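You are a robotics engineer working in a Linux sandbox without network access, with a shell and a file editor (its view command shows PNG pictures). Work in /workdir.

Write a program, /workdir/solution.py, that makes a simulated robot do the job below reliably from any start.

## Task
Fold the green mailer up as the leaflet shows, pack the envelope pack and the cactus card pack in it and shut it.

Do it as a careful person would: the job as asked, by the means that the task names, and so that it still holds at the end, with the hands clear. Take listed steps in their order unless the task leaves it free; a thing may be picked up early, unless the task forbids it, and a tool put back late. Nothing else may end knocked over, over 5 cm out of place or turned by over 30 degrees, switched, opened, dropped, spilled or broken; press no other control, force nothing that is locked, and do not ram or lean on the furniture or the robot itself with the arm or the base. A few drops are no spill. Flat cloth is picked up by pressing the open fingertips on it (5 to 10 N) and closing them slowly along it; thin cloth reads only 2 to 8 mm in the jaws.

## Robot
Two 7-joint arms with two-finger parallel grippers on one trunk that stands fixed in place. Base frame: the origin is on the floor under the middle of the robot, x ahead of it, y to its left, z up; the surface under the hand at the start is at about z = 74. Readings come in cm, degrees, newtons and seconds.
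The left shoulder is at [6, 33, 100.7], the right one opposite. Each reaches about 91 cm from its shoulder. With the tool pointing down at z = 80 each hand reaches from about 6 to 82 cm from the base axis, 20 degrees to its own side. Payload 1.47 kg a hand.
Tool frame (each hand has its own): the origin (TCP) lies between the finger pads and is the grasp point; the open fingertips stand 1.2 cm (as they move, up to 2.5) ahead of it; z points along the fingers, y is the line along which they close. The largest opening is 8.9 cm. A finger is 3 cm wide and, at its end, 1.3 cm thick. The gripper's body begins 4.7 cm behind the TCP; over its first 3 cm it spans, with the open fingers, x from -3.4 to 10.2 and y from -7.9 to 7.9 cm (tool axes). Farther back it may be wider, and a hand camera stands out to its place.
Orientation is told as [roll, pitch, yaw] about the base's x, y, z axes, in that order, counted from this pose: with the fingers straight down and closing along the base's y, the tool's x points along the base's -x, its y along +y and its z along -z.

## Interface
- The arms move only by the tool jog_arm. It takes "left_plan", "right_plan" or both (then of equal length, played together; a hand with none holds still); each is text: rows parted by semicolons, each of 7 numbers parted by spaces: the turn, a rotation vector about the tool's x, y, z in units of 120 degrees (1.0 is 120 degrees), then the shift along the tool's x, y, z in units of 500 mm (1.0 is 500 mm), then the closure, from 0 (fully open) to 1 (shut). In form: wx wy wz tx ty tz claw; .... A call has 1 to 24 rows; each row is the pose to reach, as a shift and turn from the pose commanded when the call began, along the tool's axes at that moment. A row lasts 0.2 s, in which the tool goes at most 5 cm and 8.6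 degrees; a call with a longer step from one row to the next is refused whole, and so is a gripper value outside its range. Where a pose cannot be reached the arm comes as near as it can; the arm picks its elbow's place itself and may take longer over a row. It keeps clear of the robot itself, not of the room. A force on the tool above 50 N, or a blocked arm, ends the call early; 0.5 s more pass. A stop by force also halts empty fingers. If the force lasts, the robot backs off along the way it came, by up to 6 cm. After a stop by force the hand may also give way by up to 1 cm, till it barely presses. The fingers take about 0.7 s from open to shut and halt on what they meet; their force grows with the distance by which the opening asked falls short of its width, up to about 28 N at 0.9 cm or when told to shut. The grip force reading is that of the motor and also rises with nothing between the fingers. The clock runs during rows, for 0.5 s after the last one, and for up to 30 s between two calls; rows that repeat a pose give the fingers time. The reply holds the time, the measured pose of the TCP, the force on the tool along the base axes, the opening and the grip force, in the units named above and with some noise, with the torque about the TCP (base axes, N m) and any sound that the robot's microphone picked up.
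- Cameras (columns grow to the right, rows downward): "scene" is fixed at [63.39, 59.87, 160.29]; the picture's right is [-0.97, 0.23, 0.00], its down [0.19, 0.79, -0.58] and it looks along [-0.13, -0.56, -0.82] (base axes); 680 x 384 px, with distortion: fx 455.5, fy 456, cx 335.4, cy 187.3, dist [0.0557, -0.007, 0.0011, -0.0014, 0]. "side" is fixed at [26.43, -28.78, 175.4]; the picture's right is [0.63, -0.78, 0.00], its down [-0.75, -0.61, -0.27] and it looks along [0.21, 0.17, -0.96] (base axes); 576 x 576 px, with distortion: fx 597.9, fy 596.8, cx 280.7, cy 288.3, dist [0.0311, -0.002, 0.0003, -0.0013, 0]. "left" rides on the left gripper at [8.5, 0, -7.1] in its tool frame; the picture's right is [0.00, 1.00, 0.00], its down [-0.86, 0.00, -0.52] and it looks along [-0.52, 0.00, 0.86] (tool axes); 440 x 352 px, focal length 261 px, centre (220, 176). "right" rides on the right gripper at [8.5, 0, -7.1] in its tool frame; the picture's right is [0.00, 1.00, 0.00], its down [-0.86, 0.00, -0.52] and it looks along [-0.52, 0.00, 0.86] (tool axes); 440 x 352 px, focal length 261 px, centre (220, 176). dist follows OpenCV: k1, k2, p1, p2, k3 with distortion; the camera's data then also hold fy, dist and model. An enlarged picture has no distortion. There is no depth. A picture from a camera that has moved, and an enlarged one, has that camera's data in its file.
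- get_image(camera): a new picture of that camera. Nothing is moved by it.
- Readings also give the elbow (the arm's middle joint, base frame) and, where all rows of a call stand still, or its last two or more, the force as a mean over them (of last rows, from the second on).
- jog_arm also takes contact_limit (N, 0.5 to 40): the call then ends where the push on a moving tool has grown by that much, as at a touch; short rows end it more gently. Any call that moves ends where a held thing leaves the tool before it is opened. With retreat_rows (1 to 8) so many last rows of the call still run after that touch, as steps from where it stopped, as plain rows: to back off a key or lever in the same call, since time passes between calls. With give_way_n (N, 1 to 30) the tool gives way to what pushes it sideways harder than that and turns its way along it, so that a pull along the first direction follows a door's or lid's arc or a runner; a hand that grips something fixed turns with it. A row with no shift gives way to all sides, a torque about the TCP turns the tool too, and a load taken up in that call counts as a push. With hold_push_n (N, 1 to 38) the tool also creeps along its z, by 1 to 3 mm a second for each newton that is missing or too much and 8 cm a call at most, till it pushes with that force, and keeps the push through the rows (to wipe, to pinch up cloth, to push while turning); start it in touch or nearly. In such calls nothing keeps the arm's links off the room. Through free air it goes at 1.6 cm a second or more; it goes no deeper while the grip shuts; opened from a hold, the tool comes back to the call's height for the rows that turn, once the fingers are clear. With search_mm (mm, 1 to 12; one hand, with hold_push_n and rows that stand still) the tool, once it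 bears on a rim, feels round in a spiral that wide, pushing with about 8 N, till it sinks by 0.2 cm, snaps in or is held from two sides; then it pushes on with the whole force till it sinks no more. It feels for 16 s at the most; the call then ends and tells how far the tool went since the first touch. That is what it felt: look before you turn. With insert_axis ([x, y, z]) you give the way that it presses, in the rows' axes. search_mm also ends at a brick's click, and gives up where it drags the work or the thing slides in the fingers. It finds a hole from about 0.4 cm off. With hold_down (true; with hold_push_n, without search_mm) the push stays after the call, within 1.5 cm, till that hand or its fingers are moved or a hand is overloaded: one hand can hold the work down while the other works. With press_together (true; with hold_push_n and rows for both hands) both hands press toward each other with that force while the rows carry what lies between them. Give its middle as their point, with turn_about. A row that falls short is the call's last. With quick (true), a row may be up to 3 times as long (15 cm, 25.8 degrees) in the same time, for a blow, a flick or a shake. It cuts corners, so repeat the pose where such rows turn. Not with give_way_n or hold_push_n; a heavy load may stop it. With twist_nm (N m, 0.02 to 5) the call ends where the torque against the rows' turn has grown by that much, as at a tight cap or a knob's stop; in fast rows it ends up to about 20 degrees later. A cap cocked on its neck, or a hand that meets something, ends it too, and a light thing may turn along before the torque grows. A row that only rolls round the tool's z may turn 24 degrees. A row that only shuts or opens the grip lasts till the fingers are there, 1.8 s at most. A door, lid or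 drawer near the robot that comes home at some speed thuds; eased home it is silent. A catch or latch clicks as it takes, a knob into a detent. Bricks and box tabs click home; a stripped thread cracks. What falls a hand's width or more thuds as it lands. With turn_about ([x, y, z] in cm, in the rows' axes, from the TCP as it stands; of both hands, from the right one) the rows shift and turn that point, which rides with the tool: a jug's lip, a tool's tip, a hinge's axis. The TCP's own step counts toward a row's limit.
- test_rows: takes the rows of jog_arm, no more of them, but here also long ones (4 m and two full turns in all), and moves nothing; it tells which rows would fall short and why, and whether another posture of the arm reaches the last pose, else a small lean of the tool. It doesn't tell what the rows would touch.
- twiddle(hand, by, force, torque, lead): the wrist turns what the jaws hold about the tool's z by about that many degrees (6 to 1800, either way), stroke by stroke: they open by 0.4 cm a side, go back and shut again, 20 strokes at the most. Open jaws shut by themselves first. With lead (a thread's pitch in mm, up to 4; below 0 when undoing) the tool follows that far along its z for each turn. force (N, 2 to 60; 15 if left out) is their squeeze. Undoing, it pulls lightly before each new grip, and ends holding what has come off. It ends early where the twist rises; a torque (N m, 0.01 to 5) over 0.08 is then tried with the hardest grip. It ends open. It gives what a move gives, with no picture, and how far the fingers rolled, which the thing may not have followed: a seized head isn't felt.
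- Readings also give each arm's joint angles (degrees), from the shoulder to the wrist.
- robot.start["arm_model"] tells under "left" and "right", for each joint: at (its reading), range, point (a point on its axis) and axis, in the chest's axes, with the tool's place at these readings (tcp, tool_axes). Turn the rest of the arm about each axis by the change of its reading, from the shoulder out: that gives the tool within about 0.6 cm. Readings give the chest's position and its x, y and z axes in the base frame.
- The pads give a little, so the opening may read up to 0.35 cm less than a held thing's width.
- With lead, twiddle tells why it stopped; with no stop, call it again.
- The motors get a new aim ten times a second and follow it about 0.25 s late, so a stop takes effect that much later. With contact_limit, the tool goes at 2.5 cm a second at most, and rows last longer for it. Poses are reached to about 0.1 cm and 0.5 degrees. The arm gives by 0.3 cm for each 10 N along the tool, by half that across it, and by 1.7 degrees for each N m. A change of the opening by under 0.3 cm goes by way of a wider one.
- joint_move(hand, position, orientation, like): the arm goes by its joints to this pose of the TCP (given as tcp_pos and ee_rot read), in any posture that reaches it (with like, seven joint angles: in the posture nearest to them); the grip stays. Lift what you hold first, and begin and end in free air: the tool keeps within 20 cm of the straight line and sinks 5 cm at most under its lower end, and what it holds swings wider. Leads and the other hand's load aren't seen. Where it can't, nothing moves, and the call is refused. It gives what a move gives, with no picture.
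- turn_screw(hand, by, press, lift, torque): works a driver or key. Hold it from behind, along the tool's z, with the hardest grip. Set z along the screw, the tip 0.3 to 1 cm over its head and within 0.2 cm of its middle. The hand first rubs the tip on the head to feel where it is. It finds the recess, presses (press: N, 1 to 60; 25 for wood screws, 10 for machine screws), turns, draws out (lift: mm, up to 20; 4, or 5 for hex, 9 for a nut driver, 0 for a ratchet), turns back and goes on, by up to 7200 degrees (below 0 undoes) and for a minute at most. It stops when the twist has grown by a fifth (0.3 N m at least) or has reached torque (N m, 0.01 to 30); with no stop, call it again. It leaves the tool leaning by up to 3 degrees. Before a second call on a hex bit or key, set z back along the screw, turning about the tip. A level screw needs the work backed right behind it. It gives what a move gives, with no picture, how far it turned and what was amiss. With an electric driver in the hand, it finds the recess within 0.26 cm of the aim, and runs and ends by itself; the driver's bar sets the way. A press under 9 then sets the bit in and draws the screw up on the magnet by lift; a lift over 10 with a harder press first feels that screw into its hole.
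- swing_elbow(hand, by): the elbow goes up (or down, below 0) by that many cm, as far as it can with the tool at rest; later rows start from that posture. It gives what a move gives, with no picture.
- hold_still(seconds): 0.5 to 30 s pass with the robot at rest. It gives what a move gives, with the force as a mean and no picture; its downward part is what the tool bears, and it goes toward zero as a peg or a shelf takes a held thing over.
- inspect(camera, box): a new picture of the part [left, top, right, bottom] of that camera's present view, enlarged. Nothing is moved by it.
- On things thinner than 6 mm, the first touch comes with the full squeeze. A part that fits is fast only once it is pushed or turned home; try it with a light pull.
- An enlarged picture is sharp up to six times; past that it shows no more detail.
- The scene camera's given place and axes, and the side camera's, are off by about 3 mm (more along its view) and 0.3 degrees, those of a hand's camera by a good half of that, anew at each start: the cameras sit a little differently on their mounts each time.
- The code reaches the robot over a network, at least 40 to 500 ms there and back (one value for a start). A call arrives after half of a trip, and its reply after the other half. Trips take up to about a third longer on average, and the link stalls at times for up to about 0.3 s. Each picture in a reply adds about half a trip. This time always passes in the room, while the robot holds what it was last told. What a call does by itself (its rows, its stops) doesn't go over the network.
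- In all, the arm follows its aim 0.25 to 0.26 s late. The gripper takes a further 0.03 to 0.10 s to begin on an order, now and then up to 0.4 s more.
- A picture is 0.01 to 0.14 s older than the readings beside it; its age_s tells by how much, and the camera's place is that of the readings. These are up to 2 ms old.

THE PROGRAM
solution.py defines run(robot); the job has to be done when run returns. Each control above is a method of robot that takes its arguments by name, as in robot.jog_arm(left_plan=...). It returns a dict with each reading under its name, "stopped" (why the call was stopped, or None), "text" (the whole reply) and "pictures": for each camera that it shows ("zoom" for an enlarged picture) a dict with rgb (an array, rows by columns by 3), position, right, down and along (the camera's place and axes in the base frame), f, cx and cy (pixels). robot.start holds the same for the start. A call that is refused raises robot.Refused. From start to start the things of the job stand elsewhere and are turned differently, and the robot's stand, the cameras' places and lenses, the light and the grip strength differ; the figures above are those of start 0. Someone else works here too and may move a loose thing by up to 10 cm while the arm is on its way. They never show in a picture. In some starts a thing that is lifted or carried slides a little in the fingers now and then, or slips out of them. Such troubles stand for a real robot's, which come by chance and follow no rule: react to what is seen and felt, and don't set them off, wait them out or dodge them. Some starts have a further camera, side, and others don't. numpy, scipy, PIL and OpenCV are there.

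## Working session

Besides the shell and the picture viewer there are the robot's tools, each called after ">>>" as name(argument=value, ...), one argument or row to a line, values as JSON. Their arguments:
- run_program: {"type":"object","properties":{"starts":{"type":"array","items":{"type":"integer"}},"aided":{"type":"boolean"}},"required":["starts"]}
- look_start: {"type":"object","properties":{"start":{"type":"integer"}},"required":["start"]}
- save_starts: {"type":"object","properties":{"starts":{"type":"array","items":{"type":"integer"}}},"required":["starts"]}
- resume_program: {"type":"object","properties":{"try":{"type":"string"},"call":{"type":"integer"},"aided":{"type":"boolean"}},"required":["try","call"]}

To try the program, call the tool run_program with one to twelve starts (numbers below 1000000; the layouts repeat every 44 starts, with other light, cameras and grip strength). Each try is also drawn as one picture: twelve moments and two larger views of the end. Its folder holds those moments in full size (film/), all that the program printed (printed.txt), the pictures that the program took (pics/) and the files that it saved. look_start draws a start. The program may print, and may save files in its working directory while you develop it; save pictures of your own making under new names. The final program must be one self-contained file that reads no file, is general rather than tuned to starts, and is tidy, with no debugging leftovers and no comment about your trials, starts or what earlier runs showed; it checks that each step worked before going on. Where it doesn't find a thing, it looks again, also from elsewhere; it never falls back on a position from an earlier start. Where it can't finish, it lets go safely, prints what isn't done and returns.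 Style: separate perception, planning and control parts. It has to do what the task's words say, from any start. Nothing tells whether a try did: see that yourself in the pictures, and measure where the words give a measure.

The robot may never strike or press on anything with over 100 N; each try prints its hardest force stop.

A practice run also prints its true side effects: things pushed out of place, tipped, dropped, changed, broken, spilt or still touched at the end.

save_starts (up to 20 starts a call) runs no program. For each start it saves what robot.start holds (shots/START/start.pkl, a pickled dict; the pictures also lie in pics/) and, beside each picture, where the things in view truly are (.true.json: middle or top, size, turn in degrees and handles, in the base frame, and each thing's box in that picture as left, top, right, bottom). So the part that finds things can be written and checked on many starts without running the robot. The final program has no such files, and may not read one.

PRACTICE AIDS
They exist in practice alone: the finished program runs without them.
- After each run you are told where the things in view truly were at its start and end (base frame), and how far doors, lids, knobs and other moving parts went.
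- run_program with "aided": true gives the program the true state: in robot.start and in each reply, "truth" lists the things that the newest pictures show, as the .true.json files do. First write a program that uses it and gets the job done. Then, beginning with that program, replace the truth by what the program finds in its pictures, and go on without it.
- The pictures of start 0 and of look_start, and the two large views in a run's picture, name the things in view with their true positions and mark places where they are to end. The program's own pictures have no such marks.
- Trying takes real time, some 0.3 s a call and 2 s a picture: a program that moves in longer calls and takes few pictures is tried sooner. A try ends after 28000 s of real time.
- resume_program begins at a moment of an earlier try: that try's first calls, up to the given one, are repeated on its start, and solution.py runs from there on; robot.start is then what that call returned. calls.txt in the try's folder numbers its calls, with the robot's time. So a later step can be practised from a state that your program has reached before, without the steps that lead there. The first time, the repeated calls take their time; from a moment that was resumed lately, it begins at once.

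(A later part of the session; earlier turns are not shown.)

>>> run_program(
  starts=[68,28,29,30,31],
  aided=true,
)

```text
start 68: the program ran to its end; ended at 910 s after 436 calls; force stops 0; side effects: none; picture: runs/063_start68/film.png
truly, at the start (base frame, cm): green mailer middle [44.0, 18.5, 74.1], turned 17.0 degrees; envelope pack middle [40.2, -1.1, 74.8], turned -174.0 degrees; green mailer inside top [43.9, 18.9, 74.2], turned 17.0 degrees; cactus card pack middle [34.4, -26.2, 74.9], turned 33.0 degrees; green mailer back wall middle [41.4, 27.0, 74.1], turned to 0.3 degrees (shut 90.0, open 0.0); green mailer left back ear middle [30.5, 23.5, 74.1], turned to 0.0 degrees (shut 90.0, open 0.0); green mailer left outer wall middle [32.4, 15.0, 74.1], turned to -0.0 degrees (shut 90.0, open 0.0); green mailer lid middle [38.9, 35.4, 74.1], turned to 0.1 degrees (shut 90.0, open 0.0); green mailer front wall middle [46.5, 10.1, 74.2], turned to 0.5 degrees (shut 90.0, open 0.0); green mailer left wall top middle [29.3, 14.1, 74.1], turned to -0.0 degrees (shut 90.0, open 0.0); green mailer right back ear middle [52.4, 30.2, 74.1], turned to -0.0 degrees (shut 90.0, open 0.0); green mailer right outer wall middle [55.5, 22.0, 74.1], turned to -0.0 degrees (shut 90.0, open 0.0); mailer leaflet middle [66.5, -8.1, 87.3], turned -96.0 degrees; green mailer left lid wing middle [28.8, 32.5, 74.1], turned to 0.1 degrees (shut 90.0, open 0.0); green mailer left front ear middle [35.6, 6.9, 74.2], turned to -0.0 degrees (shut 90.0, open 0.0); green mailer left inner wall middle [26.3, 13.1, 74.1], turned to -0.0 degrees (shut 90.0, open 0.0)
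truly, at the end (base frame, cm): green mailer middle [44.9, 3.7, 74.1], turned -88.0 degrees; envelope pack middle [45.9, 4.0, 75.0], turned -179.0 degrees; green mailer inside top [45.3, 3.7, 74.2], turned -88.0 degrees; cactus card pack middle [45.9, 3.9, 76.7], turned -179.0 degrees; green mailer left wall top middle [44.6, 12.6, 80.1], turned to 89.5 degrees (shut 90.0, open 0.0); green mailer left front ear middle [41.4, 12.5, 76.9], turned to 89.5 degrees (shut 90.0, open 0.0); green mailer left outer wall middle [44.6, 12.8, 77.1], turned to 89.5 degrees (shut 90.0, open 0.0); green mailer left inner wall middle [44.6, 12.3, 77.2], turned to 89.8 degrees (shut 90.0, open 0.0); tea towel middle [45.5, -59.8, 74.1]; green mailer left lid wing middle [44.9, 11.5, 77.7], turned to 103.2 degrees (shut 90.0, open 0.0); green mailer left back ear middle [48.0, 12.7, 77.0], turned to 89.5 degrees (shut 90.0, open 0.0); green mailer right wall top middle [45.1, -5.1, 80.1], turned to 87.5 degrees (shut 90.0, open 0.0); green mailer right front ear middle [41.9, -5.2, 76.9], turned to 89.5 degrees (shut 90.0, open 0.0); green mailer lid middle [45.2, 3.7, 79.9], turned to 94.1 degrees (shut 90.0, open 0.0); green mailer right outer wall middle [45.1, -5.4, 77.1], turned to 89.5 degrees (shut 90.0, open 0.0); green mailer front wall middle [39.0, 3.6, 77.1], turned to 89.9 degrees (shut 90.0, open 0.0)
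truly, parts that move: green mailer back wall turns from 90 (shut) to 0 (open) degrees: 0.3 at the start, 0 to 0.3 on the way, 0 at the end; green mailer left back ear turns from 90 (shut) to 0 (open) degrees: 0 at the start, 0 to 0.1 on the way, 0.1 at the end; green mailer left outer wall turns from 90 (shut) to 0 (open) degrees: -0 at the start, -0 to 0.1 on the way, 0.1 at the end; green mailer lid turns from 90 (shut) to 0 (open) degrees: 0.1 at the start, 0 to 0.1 on the way, 0 at the end; green mailer front wall turns from 90 (shut) to 0 (open) degrees: 0.5 at the start, 0.5 to 0.5 on the way, 0.5 at the end; green mailer left wall top turns from 90 (shut) to 0 (open) degrees: -0 at the start, -0 to 0.1 on the way, 0.1 at the end; green mailer right back ear turns from 90 (shut) to 0 (open) degrees: -0 at the start, -0 to -0 on the way, -0 at the end; green mailer right outer wall turns from 90 (shut) to 0 (open) degrees: -0 at the start, -0 to -0 on the way, -0 at the end
The mailer is folded, packed and shut.

start 28: the program ran to its end; ended at 1365 s after 525 calls; force stops 1, the hardest at 50 N; side effects: none; picture: runs/063_start28/film.png
truly, at the start (base frame, cm): green mailer middle [62.0, 5.2, 74.1], turned 9.0 degrees; envelope pack middle [66.9, -24.0, 74.8], turned -76.0 degrees; green mailer inside top [61.9, 5.6, 74.2], turned 9.0 degrees; cactus card pack middle [56.7, -14.0, 74.9], turned -163.0 degrees; green mailer left back ear middle [49.3, 12.0, 74.1], turned to 0.0 degrees (shut 90.0, open 0.0); green mailer left wall top middle [46.9, 2.7, 74.1], turned to 0.0 degrees (shut 90.0, open 0.0); green mailer left inner wall middle [43.7, 2.2, 74.1], turned to 0.0 degrees (shut 90.0, open 0.0); green mailer left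 outer wall middle [50.1, 3.3, 74.1], turned to -0.0 degrees (shut 90.0, open 0.0); green mailer left lid wing middle [48.7, 21.1, 74.1], turned to 0.0 degrees (shut 90.0, open 0.0); green mailer left front ear middle [52.1, -5.2, 74.1], turned to -0.0 degrees (shut 90.0, open 0.0); green mailer back wall middle [60.6, 14.0, 74.1], turned to -0.0 degrees (shut 90.0, open 0.0); green mailer lid middle [59.1, 22.6, 74.1], turned to -0.0 degrees (shut 90.0, open 0.0); green mailer front wall middle [63.4, -3.5, 74.1], turned to 0.0 degrees (shut 90.0, open 0.0); green mailer tuck flap middle [57.8, 30.9, 74.1], turned to -0.0 degrees (shut 90.0, open 0.0); green mailer right back ear middle [71.9, 15.7, 74.1], turned to 0.0 degrees (shut 90.0, open 0.0); green mailer right lid wing middle [69.5, 24.5, 74.1], turned to 0.0 degrees (shut 90.0, open 0.0)
truly, at the end (base frame, cm): green mailer middle [48.5, 3.0, 74.1], turned -90.0 degrees; green mailer inside top [48.9, 3.0, 74.2], turned -90.0 degrees; green mailer left wall top middle [48.6, 11.9, 80.1], turned to 88.6 degrees (shut 90.0, open 0.0); green mailer left front ear middle [45.3, 11.9, 77.0], turned to 89.5 degrees (shut 90.0, open 0.0); green mailer left outer wall middle [48.6, 12.1, 77.1], turned to 89.5 degrees (shut 90.0, open 0.0); green mailer left inner wall middle [48.6, 11.6, 77.2], turned to 90.7 degrees (shut 90.0, open 0.0); green mailer left lid wing middle [48.8, 10.7, 77.7], turned to 103.2 degrees (shut 90.0, open 0.0); green mailer left back ear middle [52.0, 11.8, 77.0], turned to 89.5 degrees (shut 90.0, open 0.0); green mailer right wall top middle [48.4, -5.9, 80.1], turned to 88.1 degrees (shut 90.0, open 0.0); green mailer right front ear middle [45.1, -5.9, 77.0], turned to 89.5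 degrees (shut 90.0, open 0.0); green mailer right outer wall middle [48.4, -6.1, 77.1], turned to 89.5 degrees (shut 90.0, open 0.0)
truly, parts that move: green mailer left back ear turns from 90 (shut) to 0 (open) degrees: 0 at the start, 0 to 0 on the way, 0 at the end; green mailer left wall top turns from 90 (shut) to 0 (open) degrees: 0 at the start, 0 to 0 on the way, 0 at the end; green mailer left inner wall turns from 90 (shut) to 0 (open) degrees: 0 at the start, 0 to 0 on the way, 0 at the end; green mailer left outer wall turns from 90 (shut) to 0 (open) degrees: -0 at the start, -0 to -0 on the way, -0 at the end; green mailer left lid wing turns from 90 (shut) to 0 (open) degrees: 0 at the start, 0 to 0 on the way, 0 at the end; green mailer left front ear turns from 90 (shut) to 0 (open) degrees: -0 at the start, -0 to -0 on the way, 0 at the end; green mailer back wall turns from 90 (shut) to 0 (open) degrees: -0 at the start, -0 to -0 on the way, 0 at the end; green mailer lid turns from 90 (shut) to 0 (open) degrees: -0 at the start, -0 to -0 on the way, -0 at the end
The mailer is folded, packed and shut.

start 29: the program ran to its end; ended at 827 s after 379 calls; force stops 0; side effects: none; picture: runs/063_start29/film.png
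truly, at the start (base frame, cm): green mailer middle [58.3, 13.3, 74.1], turned 17.0 degrees; envelope pack middle [61.0, -8.0, 74.8], turned -99.0 degrees; green mailer inside top [58.2, 13.7, 74.2], turned 17.0 degrees; cactus card pack middle [50.7, -22.9, 74.9], turned -35.0 degrees; green mailer left front ear middle [49.8, 1.7, 74.1], turned to -0.0 degrees (shut 90.0, open 0.0); green mailer left back ear middle [44.8, 18.4, 74.1], turned to 0.0 degrees (shut 90.0, open 0.0); green mailer left outer wall middle [46.7, 9.8, 74.1], turned to -0.0 degrees (shut 90.0, open 0.0); green mailer left wall top middle [43.6, 8.9, 74.1], turned to 0.0 degrees (shut 90.0, open 0.0); green mailer left inner wall middle [40.5, 8.0, 74.1], turned to 0.0 degrees (shut 90.0, open 0.0); green mailer left lid wing middle [43.1, 27.3, 74.1], turned to 0.0 degrees (shut 90.0, open 0.0); green mailer back wall middle [55.8, 21.8, 74.1], turned to -0.0 degrees (shut 90.0, open 0.0); green mailer lid middle [53.3, 30.2, 74.1], turned to -0.0 degrees (shut 90.0, open 0.0); green mailer front wall middle [60.8, 4.8, 74.1], turned to 0.0 degrees (shut 90.0, open 0.0); green mailer tuck flap middle [50.9, 38.2, 74.1], turned to -0.0 degrees (shut 90.0, open 0.0); green mailer right back ear middle [66.8, 24.9, 74.1], turned to 0.0 degrees (shut 90.0, open 0.0); green mailer right outer wall middle [69.9, 16.7, 74.1], turned to -0.0 degrees (shut 90.0, open 0.0)
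truly, at the end (base frame, cm): green mailer middle [50.5, 2.5, 74.1], turned -90.0 degrees; green mailer inside top [50.9, 2.5, 74.2], turned -90.0 degrees; cactus card pack middle [50.7, 2.4, 76.7], turned 1.0 degrees; green mailer left wall top middle [50.4, 11.3, 80.1], turned to 89.1 degrees (shut 90.0, open 0.0); green mailer left front ear middle [47.0, 11.3, 77.1], turned to 89.5 degrees (shut 90.0, open 0.0); green mailer left outer wall middle [50.4, 11.6, 77.1], turned to 89.5 degrees (shut 90.0, open 0.0); green mailer left inner wall middle [50.4, 11.1, 77.2], turned to 90.2 degrees (shut 90.0, open 0.0); green mailer left lid wing middle [50.8, 10.2, 77.7], turned to 103.2 degrees (shut 90.0, open 0.0); green mailer left back ear middle [53.9, 11.3, 77.1], turned to 89.5 degrees (shut 90.0, open 0.0); green mailer right wall top middle [50.5, -6.4, 80.1], turned to 87.9 degrees (shut 90.0, open 0.0); tea towel middle [55.5, -59.8, 74.1]; green mailer right front ear middle [47.0, -6.4, 77.1], turned to 89.5 degrees (shut 90.0, open 0.0)
truly, parts that move: green mailer left front ear turns from 90 (shut) to 0 (open) degrees: -0 at the start, -0 to -0 on the way, -0 at the end; green mailer left back ear turns from 90 (shut) to 0 (open) degrees: 0 at the start, 0 to 0 on the way, 0 at the end; green mailer left outer wall turns from 90 (shut) to 0 (open) degrees: -0 at the start, -0 to -0 on the way, 0 at the end; green mailer left wall top turns from 90 (shut) to 0 (open) degrees: 0 at the start, 0 to 0 on the way, -0 at the end; green mailer left inner wall turns from 90 (shut) to 0 (open) degrees: 0 at the start, 0 to 0 on the way, 0 at the end; green mailer left lid wing turns from 90 (shut) to 0 (open) degrees: 0 at the start, 0 to 0 on the way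, 0 at the end; green mailer back wall turns from 90 (shut) to 0 (open) degrees: -0 at the start, -0 to -0 on the way, -0 at the end; green mailer lid turns from 90 (shut) to 0 (open) degrees: -0 at the start, -0 to -0 on the way, 0 at the end
The mailer is folded, packed and shut.

start 30: the program ran to its end; ended at 777 s after 391 calls; force stops 1, the hardest at 50 N; side effects: none; picture: runs/063_start30/film.png
truly, at the start (base frame, cm): green mailer middle [51.0, 18.9, 74.1], turned -97.0 degrees; envelope pack middle [67.1, -5.9, 74.8], turned -87.0 degrees; green mailer inside top [51.4, 18.8, 74.2], turned -97.0 degrees; cactus card pack middle [56.2, -7.1, 74.9], turned -128.0 degrees; green mailer front wall middle [42.2, 20.0, 74.1], turned to 0.0 degrees (shut 90.0, open 0.0); green mailer left front ear middle [43.8, 31.3, 74.1], turned to -0.0 degrees (shut 90.0, open 0.0); green mailer left outer wall middle [52.5, 30.9, 74.1], turned to -0.0 degrees (shut 90.0, open 0.0); green mailer left wall top middle [53.0, 34.1, 74.1], turned to 0.0 degrees (shut 90.0, open 0.0); green mailer right front ear middle [40.9, 8.7, 74.1], turned to -0.0 degrees (shut 90.0, open 0.0); green mailer right inner wall middle [48.6, 0.5, 74.1], turned to 0.0 degrees (shut 90.0, open 0.0); green mailer left inner wall middle [53.4, 37.2, 74.1], turned to 0.0 degrees (shut 90.0, open 0.0); green mailer right wall top middle [49.0, 3.7, 74.1], turned to 0.0 degrees (shut 90.0, open 0.0); green mailer back wall middle [59.8, 17.7, 74.1], turned to -0.0 degrees (shut 90.0, open 0.0); green mailer right outer wall middle [49.4, 6.9, 74.1], turned to -0.0 degrees (shut 90.0, open 0.0); green mailer left back ear middle [61.1, 29.1, 74.1], turned to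 0.0 degrees (shut 90.0, open 0.0); green mailer right back ear middle [58.1, 6.4, 74.1], turned to 0.0 degrees (shut 90.0, open 0.0)
truly, at the end (base frame, cm): green mailer middle [50.1, 3.4, 74.1], turned -87.0 degrees; envelope pack middle [50.6, 3.6, 75.0], turned -177.0 degrees; green mailer inside top [50.5, 3.4, 74.2], turned -87.0 degrees; cactus card pack middle [50.5, 3.6, 76.7], turned 3.0 degrees; green mailer left wall top middle [49.7, 12.3, 80.1], turned to 87.8 degrees (shut 90.0, open 0.0); green mailer left front ear middle [46.4, 12.1, 77.0], turned to 89.5 degrees (shut 90.0, open 0.0); green mailer left outer wall middle [49.7, 12.5, 77.1], turned to 89.5 degrees (shut 90.0, open 0.0); green mailer left inner wall middle [49.7, 12.0, 77.2], turned to 91.5 degrees (shut 90.0, open 0.0); green mailer left lid wing middle [50.1, 11.2, 77.7], turned to 103.2 degrees (shut 90.0, open 0.0); green mailer left back ear middle [53.1, 12.4, 77.1], turned to 89.5 degrees (shut 90.0, open 0.0); tea towel middle [60.5, -49.8, 74.1]; green mailer right wall top middle [50.6, -5.4, 80.1], turned to 88.1 degrees (shut 90.0, open 0.0); green mailer right front ear middle [47.3, -5.6, 77.0], turned to 89.5 degrees (shut 90.0, open 0.0)
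truly, parts that move: green mailer front wall turns from 90 (shut) to 0 (open) degrees: 0 at the start, 0 to 0 on the way, -0 at the end; green mailer left front ear turns from 90 (shut) to 0 (open) degrees: -0 at the start, -0 to -0 on the way, -0 at the end; green mailer left outer wall turns from 90 (shut) to 0 (open) degrees: -0 at the start, -0 to -0 on the way, -0 at the end; green mailer left wall top turns from 90 (shut) to 0 (open) degrees: 0 at the start, 0 to 0 on the way, 0 at the end; green mailer right front ear turns from 90 (shut) to 0 (open) degrees: -0 at the start, -0 to -0 on the way, -0 at the end; green mailer right inner wall turns from 90 (shut) to 0 (open) degrees: 0 at the start, 0 to 0 on the way, 0 at the end; green mailer left inner wall turns from 90 (shut) to 0 (open) degrees: 0 at the start, 0 to 0 on the way, 0 at the end; green mailer right wall top turns from 90 (shut) to 0 (open) degrees: 0 at the start, 0 to 0 on the way, 0 at the end
The mailer is folded, packed and shut.

start 31: the program ran to its end; ended at 997 s after 440 calls; force stops 2, the hardest at 50 N; side effects: none; picture: runs/063_start31/film.png
truly, at the start (base frame, cm): green mailer middle [54.2, 21.9, 74.1], turned 157.0 degrees; envelope pack middle [55.1, -19.1, 74.8], turned 178.0 degrees; green mailer inside top [54.0, 21.5, 74.2], turned 157.0 degrees; cactus card pack middle [37.1, -16.6, 74.9], turned -74.0 degrees; green mailer tuck flap middle [44.0, -2.0, 74.1], turned to -0.0 degrees (shut 90.0, open 0.0); green mailer right wall top middle [40.1, 27.9, 74.1], turned to 0.0 degrees (shut 90.0, open 0.0); green mailer right outer wall middle [43.1, 26.7, 74.1], turned to -0.0 degrees (shut 90.0, open 0.0); green mailer right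 back ear middle [40.2, 18.4, 74.1], turned to 0.0 degrees (shut 90.0, open 0.0); green mailer right inner wall middle [37.2, 29.2, 74.1], turned to 0.0 degrees (shut 90.0, open 0.0); green mailer lid middle [47.3, 5.7, 74.1], turned to -0.0 degrees (shut 90.0, open 0.0); green mailer left lid wing middle [56.9, 1.4, 74.1], turned to 0.0 degrees (shut 90.0, open 0.0); green mailer right front ear middle [47.1, 34.4, 74.1], turned to -0.0 degrees (shut 90.0, open 0.0); green mailer right lid wing middle [37.5, 9.7, 74.1], turned to 0.0 degrees (shut 90.0, open 0.0); green mailer back wall middle [50.7, 13.8, 74.1], turned to -0.0 degrees (shut 90.0, open 0.0); green mailer front wall middle [57.6, 30.0, 74.1], turned to 0.0 degrees (shut 90.0, open 0.0); mailer leaflet middle [78.2, -19.9, 87.3], turned -93.0 degrees
truly, at the end (base frame, cm): green mailer middle [51.2, 4.1, 74.1], turned -87.0 degrees; envelope pack middle [51.9, 4.2, 75.0], turned 4.0 degrees; green mailer inside top [51.6, 4.1, 74.2], turned -87.0 degrees; cactus card pack middle [51.9, 4.3, 76.7], turned 4.0 degrees; green mailer left wall top middle [50.6, 12.9, 80.1], turned to 87.8 degrees (shut 90.0, open 0.0); green mailer left front ear middle [47.4, 12.7, 77.0], turned to 89.5 degrees (shut 90.0, open 0.0); green mailer left outer wall middle [50.6, 13.2, 77.1], turned to 89.5 degrees (shut 90.0, open 0.0); green mailer left inner wall middle [50.7, 12.6, 77.2], turned to 91.5 degrees (shut 90.0, open 0.0); tea towel middle [50.5, -59.8, 74.1]; green mailer left lid wing middle [51.1, 11.8, 77.7], turned to 103.2 degrees (shut 90.0, open 0.0); green mailer left back ear middle [54.1, 13.1, 77.1], turned to 89.5 degrees (shut 90.0, open 0.0)
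truly, parts that move: green mailer tuck flap turns from 90 (shut) to 0 (open) degrees: -0 at the start, -0 to -0 on the way, -0 at the end; green mailer right wall top turns from 90 (shut) to 0 (open) degrees: 0 at the start, 0 to 0 on the way, -0 at the end; green mailer right outer wall turns from 90 (shut) to 0 (open) degrees: -0 at the start, -0 to -0 on the way, 0 at the end; green mailer right back ear turns from 90 (shut) to 0 (open) degrees: 0 at the start, 0 to 0 on the way, 0 at the end; green mailer right inner wall turns from 90 (shut) to 0 (open) degrees: 0 at the start, 0 to 0 on the way, 0 at the end; green mailer lid turns from 90 (shut) to 0 (open) degrees: -0 at the start, -0 to -0 on the way, 0 at the end; green mailer left lid wing turns from 90 (shut) to 0 (open) degrees: 0 at the start, 0 to 0 on the way, 0 at the end; green mailer right front ear turns from 90 (shut) to 0 (open) degrees: -0 at the start, -0 to -0 on the way, -0 at the end
The mailer is folded, packed and shut.
```

```bash
cd /workdir; ls runs | tail -12; for s in 28 30 31; do echo "== $s"; grep "####\|!!!!\|REFUS\|MOVED\|50 N" runs/063_start$s/log.txt | cut -c1-220; done; wc -l solution.py dev/f_*.py
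```

```text
061_start21
061_start22
061_start23
062_start24
062_start25
062_start26
062_start27
063_start28
063_start29
063_start30
063_start31
063_start68
== 28
#### 0 finding the things call 0 t=0
#### 1 making room call 7 t=11
#### 2 laying out the blank call 39 t=60
51 78s draw:1321 L(-11.1,3.5,0.2)w0.0q30,25,1,121,-1,32,107 stopped in row 7 (left hand): the force on the tool passed its limit at 50 N (the readings are from after the 
#### 3 raising the back wall call 215 t=737
#### 4 raising the front wall call 252 t=824
#### 5 turning the mailer to the robot call 276 t=889
#### 6 folding the ears in call 299 t=928
#### 7 rolling the right wall call 359 t=1067
#### 8 rolling the left wall call 399 t=1136
#### 9 packing call 431 t=1188
#### 10 shutting the lid call 475 t=1254
#### 11 end call 521 t=1358
== 30
#### 0 finding the things call 0 t=0
#### 1 making room call 6 t=10
#### 2 laying out the blank call 50 t=79
62 107s slide:1305 L(-0.7,8.3,0.2)w8.9F(-1,1,2)q20,24,-15,127,10,32,55 stopped in row 2 (left hand): the force on the tool passed its limit at 50 N (the readings are from after the 
#### 3 raising the back wall call 80 t=140
#### 4 raising the front wall call 117 t=227
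#### 5 turning the mailer to the robot call 141 t=292
#### 6 folding the ears in call 164 t=330
#### 7 rolling the right wall call 224 t=471
#### 8 rolling the left wall call 263 t=537
#### 9 packing call 296 t=589
#### 10 shutting the lid call 340 t=658
#### 11 end call 387 t=770
== 31
#### 0 finding the things call 0 t=0
#### 1 making room call 6 t=11
#### 2 laying out the blank call 50 t=91
61 120s slide:1305 L(1.2,8.3,0.1)w8.9F(1,1,3)q15,7,11,151,-5,22,40 GM(46.1,19.3,74.1|116) stopped in row 13 (left hand): the force on the tool passed its limit at 50 N (the readings are from after the
#### 3 raising the back wall call 103 t=215
#### 4 raising the front wall call 140 t=311
#### 5 turning the mailer to the robot call 163 t=382
#### 6 folding the ears in call 186 t=429
227 532s fold_ears:1469 L(-13.2,10.4,1.2)w0.0q-8,38,11,105,52,50,52 stopped in row 4 (left hand): the force on the tool passed its limit at 50 N (the readings are from after the 
!!!! both:937 < go:940 < fold_ears:1469 Failed('the left arm was stopped: stopped in row 4 (left hand): the force on the tool passed its limit at 50 N (the readings are from after the stop); the commanded pose is now the
#### 6 folding the ears in call 243 t=556
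#### 7 rolling the right wall call 273 t=637
#### 8 rolling the left wall call 312 t=718
#### 9 packing call 344 t=782
#### 10 shutting the lid call 388 t=864
#### 11 end call 436 t=988
  1792 solution.py
   198 dev/f_ctl.py
   113 dev/f_dbg.py
   185 dev/f_geo.py
   608 dev/f_job.py
   473 dev/f_plan.py
   213 dev/f_see.py
  3582 total
```

```bash
cd /workdir; cat b.sh; cat dev/extra.py; cat dev/f_geo.py dev/f_see.py
```

```text
#!/bin/bash
# ./b.sh [last] [run_dir first] -> dev build (optionally resuming);  ./b.sh final -> clean build
cd /workdir; cat dev/f_geo.py dev/f_see.py dev/f_plan.py dev/f_ctl.py dev/f_job.py > solution.py
if [ "$1" != final ]; then cat dev/f_dbg.py >> solution.py; echo "OPT['last']=${1:-99}" >> solution.py
 if [ -n "$2" ]; then echo "OPT['first']=$3; OPT['state']=$(cat runs/$2/state$3.txt)" >> solution.py; grep -o "'call': [0-9]*" runs/$2/state$3.txt; fi
 [ -f dev/extra.py ] && cat dev/extra.py >> solution.py
fi
python3 -c "exec(open('solution.py').read())"; python3 -m pyflakes solution.py 2>/dev/null | head; wc -l solution.py
OPT['tmax']=3600
import collections
import contextlib
import math
import re

import cv2
import numpy as np
from scipy.spatial.transform import Rotation

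# ---------------------------------------------------------------- geometry

X, Y, Z = np.eye(3)
TOOL_DOWN = np.diag([-1.0, 1.0, -1.0])
HANDS = ("left", "right")
SIGN = {"left": -1, "right": 1}
RIGHT, BACK, LEFT, FRONT = 0.0, 90.0, 180.0, 270.0
FULL_OPENING = 8.9
TABLE_Z, TABLE_DEPTH, TABLE_WIDTH = 74.0, 60.0, 85.0


def sin(deg):
    return math.sin(math.radians(deg))


def cos(deg):
    return math.cos(math.radians(deg))


def wrap(deg):
    return (deg + 180.0) % 360.0 - 180.0


def direction(bearing):
    return np.array([cos(bearing), sin(bearing), 0.0])


def bearing_of(vector):
    return math.degrees(math.atan2(vector[1], vector[0]))


def rot(axis, deg):
    """Rotation matrix about a unit axis."""
    x, y, z = axis
    k = np.array([[0, -z, y], [z, 0, -x], [-y, x, 0]])
    return np.eye(3) + sin(deg) * k + (1 - cos(deg)) * k @ k


def turn_between(a, b):
    return math.degrees(math.acos(min(1.0, max(-1.0, (np.trace(a.T @ b) - 1) / 2))))


def tip_ahead(opening):
    """How far the fingertips stand ahead of the TCP; the fingers swing on links."""
    return -1.75 + math.sqrt(4.2 ** 2 - (opening / 2 - 1.45) ** 2) + 0.25 * max(0.0, 1 - opening / 4)


class Pose:
    """A pose of a hand: TCP, tool axes as columns, and the opening of the jaws."""

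    def __init__(self, pos, axes, opening):
        self.pos, self.axes, self.opening = np.array(pos, float), axes, opening

    def moved(self, shift):
        return Pose(self.pos + shift, self.axes, self.opening)

    def opened(self, opening):
        return Pose(self.pos, self.axes, opening)

    def back(self, distance):
        return self.moved(-distance * self.axes[:, 2])

    def turned(self, centre, axis, deg):
        turn = rot(axis, deg)
        return Pose(centre + turn @ (self.pos - centre), turn @ self.axes, self.opening)

    def tip(self):
        return self.pos + tip_ahead(self.opening) * self.axes[:, 2]


class Frame:
    """A frame that stands on the table. For the mailer: u right, v to the lid, w up."""

    def __init__(self, x, y, yaw):
        self.origin, self.yaw, self.axes = np.array([x, y, TABLE_Z]), wrap(yaw), rot(Z, yaw)

    def distance(self, other):
        return float(np.linalg.norm(other.origin - self.origin))

    def shifted(self, shift, turn=0.0):
        return Frame(*(self.origin + shift)[:2], self.yaw + turn)

    def world(self, points):
        return np.asarray(points, float) @ self.axes.T + self.origin

    def local(self, points):
        return (np.asarray(points, float) - self.origin) @ self.axes

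    def pose(self, point, camera, lean=0.0, towards=0.0, opening=0.0, at=(0.0, 0.0)):
        """The pose that puts the spot `at` (tool x, y) of the fingertips on `point`.

        The hand's camera sticks out to the bearing `camera`; the hand then leans
        by `lean` degrees from the vertical to the bearing `towards`.
        """
        axes = self.axes @ rot((-sin(towards), cos(towards), 0), lean) @ rot(Z, camera + 180) @ TOOL_DOWN
        return Pose(self.world(point) - axes @ (at[0], at[1], tip_ahead(opening)), axes, opening)


# ---------------------------------------------------------------- the mailer

CARD = 0.15
WALL_V, WALL_H = 5.85, 6.0
EAR_U, SIDE_U, ROLL_U, INNER_U, FLAP_END = 8.85, 9.07, 15.08, 15.56, 21.5
LID_V, TUCK_V, TUCK_END, WING_U = 11.85, 23.35, 28.75, 8.26


def mailer_panels():
    """name: (parent, point on the hinge, hinge axis, outline in the flat blank)."""
    def both(half):
        return half + [(-u, v) for u, v in half[::-1]]

    panels = {
        "base": (None, None, None, both([(SIDE_U, -WALL_V), (SIDE_U, WALL_V)])),
        "front": ("base", (0, -WALL_V), -X, both([(1.1, -LID_V), (EAR_U, -LID_V), (EAR_U, -WALL_V)])
                  + [(-0.8, -11.05), (0, -10.75), (0.8, -11.05)]),
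        "back": ("base", (0, WALL_V), X, both([(EAR_U, WALL_V), (EAR_U, LID_V)])),
        "lid": ("back", (0, LID_V), X, both([(WING_U, LID_V), (WING_U, TUCK_V)])),
        "tuck": ("lid", (0, TUCK_V), X, both([(7.82, TUCK_V), (7.82, 26.7), (7.65, 27.5), (7.2, 28.15),
                                              (6.55, 28.6), (5.75, TUCK_END)])),
    }
    ear = [(EAR_U, 6.05), (13.9, 6.05), (14.35, 6.5), (14.35, 10.1), (11.9, 11.42), (EAR_U, 11.68)]
    wing = [(WING_U, 12.05), (9.1, 12.2), (9.9, 12.55), (10.9, 13.25), (11.9, 14.35), (12.75, 15.65),
            (13.48, 17.0), (13.48, 21.0), (WING_U, 22.85)]
    for side, s in (("left", -1), ("right", 1)):
        for name, parent, hinge, outline in (
                ("front ear", "front", EAR_U, [(u, -v) for u, v in ear]),
                ("back ear", "back", EAR_U, ear),
                ("outer", "base", SIDE_U, [(SIDE_U, -5.92), (ROLL_U, -5.92), (ROLL_U, 5.92), (SIDE_U, 5.92)]),
                ("top", side + " outer", ROLL_U, [(ROLL_U, -5.65), (INNER_U, -5.65), (INNER_U, 5.65), (ROLL_U, 5.65)]),
                ("inner", side + " top", INNER_U, [(INNER_U, -5.65), (FLAP_END, -5.33), (FLAP_END, 5.33), (INNER_U, 5.65)]),
                ("wing", "lid", WING_U, wing)):
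            panels[side + " " + name] = (parent, (s * hinge, 0), -s * Y, [(s * u, v) for u, v in outline])
    return panels


PANELS = mailer_panels()


def folded(angles):
    """name: (rotation, shift) of each panel in the mailer's frame, for these hinge angles."""
    placed = {}
    for name, (parent, point, axis, _) in PANELS.items():
        if parent is None:
            placed[name] = (np.eye(3), np.array([0, 0, CARD / 2]))
        else:
            turn, hinge = rot(axis, angles.get(name, 0.0)), np.array([point[0], point[1], 0.0])
            r, t = placed[parent]
            placed[name] = (r @ turn, t + r @ (hinge - turn @ hinge))
    return placed


def outlines(angles):
    """name: corners of each panel in the mailer's frame, for these hinge angles."""
    return {name: np.array(PANELS[name][3]) @ r[:, :2].T + t for name, (r, t) in folded(angles).items()}


# ---------------------------------------------------------------- the other things

STAND_U, STAND_V, BOARD_LEAN, BOARD_HEIGHT = 21.0, 9.55, 28.0, 26.5
BOARD_SLOPE = sin(BOARD_LEAN) / cos(BOARD_LEAN)
STAND_FACES = [np.array([(-STAND_U, -STAND_V, CARD), (STAND_U, -STAND_V, CARD), (STAND_U, v, w), (-STAND_U, v, w)])
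               for v, w in ((STAND_V, CARD), (BOARD_HEIGHT * BOARD_SLOPE - STAND_V, BOARD_HEIGHT))]

Pack = collections.namedtuple("Pack", "name size colour mark")
PACKS = (Pack("envelope pack", (9.2, 5.8, 1.6), "pink", (3.3, 5.8)),
         Pack("cactus card pack", (8.8, 5.5, 1.8), "white", (8.1, 4.85)))


class Table(collections.namedtuple("Table", "front left")):
    """The table top, by the x of its front edge and the y of its left edge."""

    def margin(self, points):
        """How far inside the table's edges the points lie."""
        x, y = points[..., 0], points[..., 1]
        return np.minimum(np.minimum(x - self.front, self.front + TABLE_DEPTH - x),
                          np.minimum(self.left - y, y - self.left + TABLE_WIDTH))


# ---------------------------------------------------------------- perception

MISFIT = 0.08


class View:
    """A picture with its camera's place. Colours are counted in parts of the table's colour."""

    def __init__(self, picture, wood=None):
        self.position = np.array(picture["position"], float)
        self.axes = np.array([picture[name] for name in ("right", "down", "along")], float).T
        self.focal, self.centre = picture["f"], np.array([picture["cx"], picture["cy"]]) - 0.5
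        self.rgb = cv2.GaussianBlur(picture["rgb"].astype(np.float32), (0, 0), 0.6) + 1
        self.wood = self._table_colour() if wood is None else wood
        self.rgb /= self.wood

    def _table_colour(self):
        """Of all that lies in front of the robot, the table's wood is the least blue."""
        colours = self.plan(self.rgb, (47, -28), (80, 30), TABLE_Z, 0.5, np.nan).reshape(-1, 3)
        colours = colours[colours[:, 1] > 0.5 * np.nanmedian(colours[:, 1])]
        blue = np.log(colours[:, 2] / colours[:, 0])
        return np.median(colours[abs(blue - np.percentile(blue, 12)) < 0.1], axis=0)

    def project(self, points):
        seen = (points - self.position) @ self.axes
        return self.focal * seen[..., :2] / np.maximum(seen[..., 2:], 1.0) + self.centre

    def on_table(self):
        """Where each pixel's ray meets the table's plane."""
        pixels = np.moveaxis(np.indices(self.rgb.shape[:2])[::-1], 0, -1)
        rays = np.dstack([(pixels - self.centre) / self.focal, np.ones(pixels.shape[:2])]) @ self.axes.T
        return self.position + rays * (TABLE_Z - self.position[2]) / np.minimum(rays[..., 2:], -1e-3)

    def plan(self, image, low, high, z, step, unseen=0.0):
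        """The image as seen from above on the level z: rows along x, columns along y."""
        x, y = np.meshgrid(np.arange(low[0], high[0], step), np.arange(low[1], high[1], step), indexing="ij")
        pixels = self.project(np.dstack([x, y, np.full_like(x, z)])).astype(np.float32)
        return cv2.remap(image, pixels, None, cv2.INTER_LINEAR, borderValue=(unseen,) * 3)

    def green(self):
        """From 1 on green card to -1 on wood. Grey may be an arm that hides the card, so it counts less."""
        red, green, _ = np.moveaxis(self.rgb, -1, 0)
        return np.interp(np.log((green + 0.02) / (red + 0.02)),
                         (0.05, 0.15, 0.27, 0.45), (-1, -0.4, -0.3, 1)).astype(np.float32)

    def paper(self, colour):
        """From 1 on pink or white paper to -1 on wood."""
        red, green, blue = np.log(np.moveaxis(self.rgb, -1, 0))
        if colour == "pink":
            likeness = np.minimum((blue - green - 0.14) / 0.08, (0.08 - green + red) / 0.05)
        else:
            likeness = np.minimum((blue - red - 0.17) / 0.1, (0.16 - abs(green - red - 0.2)) / 0.08)
        return np.clip(likeness, -1, 1) * (green > -0.9)


def climb(score, start, spread):
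    """Seeks the highest score near the start, by sampling from a cloud that shrinks around the best."""
    rng = np.random.default_rng(0)
    mean, cover = np.array(start, float), np.diag(np.square(spread, dtype=float))
    count = 16 + 4 * len(mean)
    weights = np.log(count // 4 + 0.5) - np.log(np.arange(1, count // 4 + 1))
    weights /= weights.sum()
    rate = min(0.55, 2.6 / len(mean))
    for _ in range(round(13 / rate)):
        steps = rng.multivariate_normal(np.zeros(len(mean)), cover, count)
        best = steps[np.argsort([-score(mean + step) for step in steps])[:len(weights)]]
        mean, cover = mean + weights @ best, (1 - rate) * cover + rate * (best.T * weights) @ best
    return mean


class Silhouette:
    """Tells how much of a view's evidence a set of flat faces covers, in square centimetres."""

    def __init__(self, view, evidence, corners, margin):
        self.view = view
        per_cm = view.focal / np.linalg.norm(corners.mean(axis=0) - view.position)
        pixels, size = view.project(corners), np.array(evidence.shape[::-1])
        self.low = np.clip(pixels.min(axis=0) - margin * per_cm, 0, size - 2).astype(int)
        high = np.clip(pixels.max(axis=0) + margin * per_cm, self.low + 2, size).astype(int)
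        crop = evidence[self.low[1]:high[1], self.low[0]:high[0]].astype(np.float32)
        self.evidence = cv2.resize(crop, None, fx=2, fy=2)
        self.per_cm = 2 * per_cm

    def mask(self, faces):
        mask = np.zeros(self.evidence.shape, np.uint8)
        pixels = np.rint(16 * (2 * (self.view.project(np.vstack(faces)) - self.low) + 0.5)).astype(np.int32)
        first = 0
        for face in faces:
            cv2.fillPoly(mask, [pixels[first:first + len(face)]], 1, cv2.LINE_8, 4)
            first += len(face)
        return mask

    def covered(self, faces):
        mask = self.mask(faces)
        return cv2.mean(self.evidence, mask)[0] * cv2.countNonZero(mask) / self.per_cm ** 2

    def misfit(self, faces):
        """The areas that speak for the faces, and against them: wood within their outline, or the thing beyond."""
        mask = self.mask(faces)
        inside = cv2.distanceTransform(mask, cv2.DIST_L2, 3) / self.per_cm
        outside = cv2.distanceTransform(1 - mask, cv2.DIST_L2, 3) / self.per_cm
        against = (abs(inside - 1.2) < 0.8) & (self.evidence < -0.8) | (abs(outside - 1.2) < 0.8) & (self.evidence > 0.5)
        return np.array([((mask > 0) & (self.evidence > 0.5)).sum(), against.sum()]) / self.per_cm ** 2


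def find_table(views):
    """Finds the front and left edges, as the first steps in colour on the way out from the middle."""
    def edge(axis, low, high, inward):
        steps = []
        for view in views:
            hidden = cv2.dilate(((view.green() > -0.1) | (view.rgb[..., 1] < 0.2)).astype(np.uint8), np.ones((5, 5)))
            colour = np.where(hidden[..., None], np.nan, np.log(view.rgb)).astype(np.float32)
            colour = np.moveaxis(view.plan(colour, low, high, TABLE_Z, 0.2, np.nan), axis, 0)
            inner, outer = (colour[4:], colour[:-4])[::inward]
            steps.append(np.where(inner[..., 2] - inner[..., 0] < 0.2, np.abs(inner - outer).max(axis=2), np.nan))
        rise = np.array([np.median(row[row >= 0]) if (row >= 0).sum() > 50 else 0.0 for row in np.hstack(steps)])
        strong = np.flatnonzero(rise > max(0.11, 0.4 * rise.max()))
        if not len(strong):
            return None
        first = strong[-1] if inward > 0 else strong[0]
        return low[axis] + 0.2 * (strong[abs(strong - first) < 6].mean() + 2)

    front = edge(0, (19, -28), (52, 31), 1)
    left = front and edge(1, (front + 1, 28), (front + 55, 64), -1)
    return Table(front, left) if left else None


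def find_stand(views, table, guess, spread):
    """The frame of the leaflet's stand, or None."""
    def faces(place):
        frame = Frame(*place)
        return [frame.world(face) for face in STAND_FACES]

    start = (*guess.origin[:2], guess.yaw)
    tests = [Silhouette(view, np.where(view.green() > 0, -0.4, view.paper("white"))
                        * (table.margin(view.on_table()) > 1.5), np.vstack(faces(start)), 3 * spread) for view in views]
    place = climb(lambda p: sum(test.covered(faces(p)) for test in tests), start, (spread, spread, 1.5 * spread))
    agree, against = sum(test.misfit(faces(place)) for test in tests)
    return Frame(*place) if agree > 60 and against < 0.4 * agree else None


def find_blank(views):
    """A rough frame of the flat blank, wherever it lies."""
    low, high = (-10, -60), (115, 90)
    evidence = sum(view.plan(cv2.blur(view.green(), (4, 4)), low, high, TABLE_Z, 1.0) for view in views)
    best = (-np.inf, None)
    for yaw in range(0, 360, 6):
        shape = np.zeros((61, 61), np.float32)
        for face in outlines({}).values():
            cv2.fillPoly(shape, [np.rint(8 * (face @ rot(Z, yaw).T + 30)[:, 1::-1]).astype(np.int32)], 1, cv2.LINE_8, 3)
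        _, score, _, (column, row) = cv2.minMaxLoc(cv2.matchTemplate(evidence, shape, cv2.TM_CCORR) / shape.sum())
        best = max(best, (score, Frame(low[0] + row + 30, low[1] + column + 30, yaw)), key=lambda pair: pair[0])
    return best[1]


def fit_mailer(views, guess, angles, unsure, spread):
    """The mailer's frame and hinge angles that explain the views best, and the share that they don't explain.

    `unsure` names the hinges that may differ from `angles`, and by about how much.
    """
    def faces(values):
        frame = Frame(*values[:3])
        return [frame.world(face) for face in outlines({**angles, **dict(zip(unsure, values[3:]))}).values()]

    def score(values):
        shape = faces(values)
        return sum(test.covered(shape) for test in tests) - 0.3 * np.square((values - start) / spreads).sum()

    start = np.array([*guess.origin[:2], guess.yaw, *(angles.get(name, 0.0) for name in unsure)])
    spreads = np.array([spread, spread, 3 * spread, *unsure.values()])
    tests = [Silhouette(view, view.green(), np.vstack(faces(start)), 4 + 2 * spread) for view in views]
    values = climb(score, start, spreads)
    agree, against = sum(test.misfit(faces(values)) for test in tests)
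    return Frame(*values[:3]), {**angles, **dict(zip(unsure, values[3:]))}, against / agree if agree > 60 else 1.0


def has_moved(view, box, angles):
    """Whether the mailer, as far as the view shows it, fits clearly better in another place."""
    shape = outlines(angles).values()

    def faces(frame):
        return [frame.world(face) for face in shape]

    test = Silhouette(view, view.green(), np.vstack(faces(box)), 12)
    best = Frame(*climb(lambda place: test.covered(faces(Frame(*place))), (*box.origin[:2], box.yaw), (3, 3, 6)))
    return (test.covered(faces(best)) > test.covered(faces(box)) + 12
            and (best.distance(box) > 1.3 or abs(wrap(best.yaw - box.yaw)) > 5))


def find_pack(view, pack, low, high, lift=0.0):
    """The frame of a pack that lies flat between those corners, by the mark on its top; or None.

    Either mark holds more blue light than what is around it; the pink one also keeps its hue in shadow.
    """
    step, z = 0.1, TABLE_Z + lift + pack.size[2]
    blue, paper = (view.plan(image, low, high, z, step) for image in (view.rgb[..., 2], view.paper(pack.colour)))
    masks = [blue > level for level in np.geomspace(0.4, 2.0, 16)]
    if pack.colour == "pink":
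        masks.append(paper > 0.2)
    best = (0.9, None)
    for mask in masks:
        count, labels, stats, _ = cv2.connectedComponentsWithStats(mask.astype(np.uint8))
        for label in range(1, count):
            if 0.6 < stats[label, cv2.CC_STAT_AREA] * step ** 2 / np.prod(pack.mark) < 1.3:
                mark = labels == label
                (x, y), (a, b), yaw = cv2.minAreaRect(np.argwhere(mark).astype(np.float32))
                for size, turn in (((a, b), 0), ((b, a), 90)):
                    error = np.abs(np.array(size) * step + step - pack.mark).max()
                    if error < best[0] and paper[mark].mean() > 0:
                        best = (error, Frame(low[0] + x * step, low[1] + y * step, yaw + turn))
    return best[1]
```

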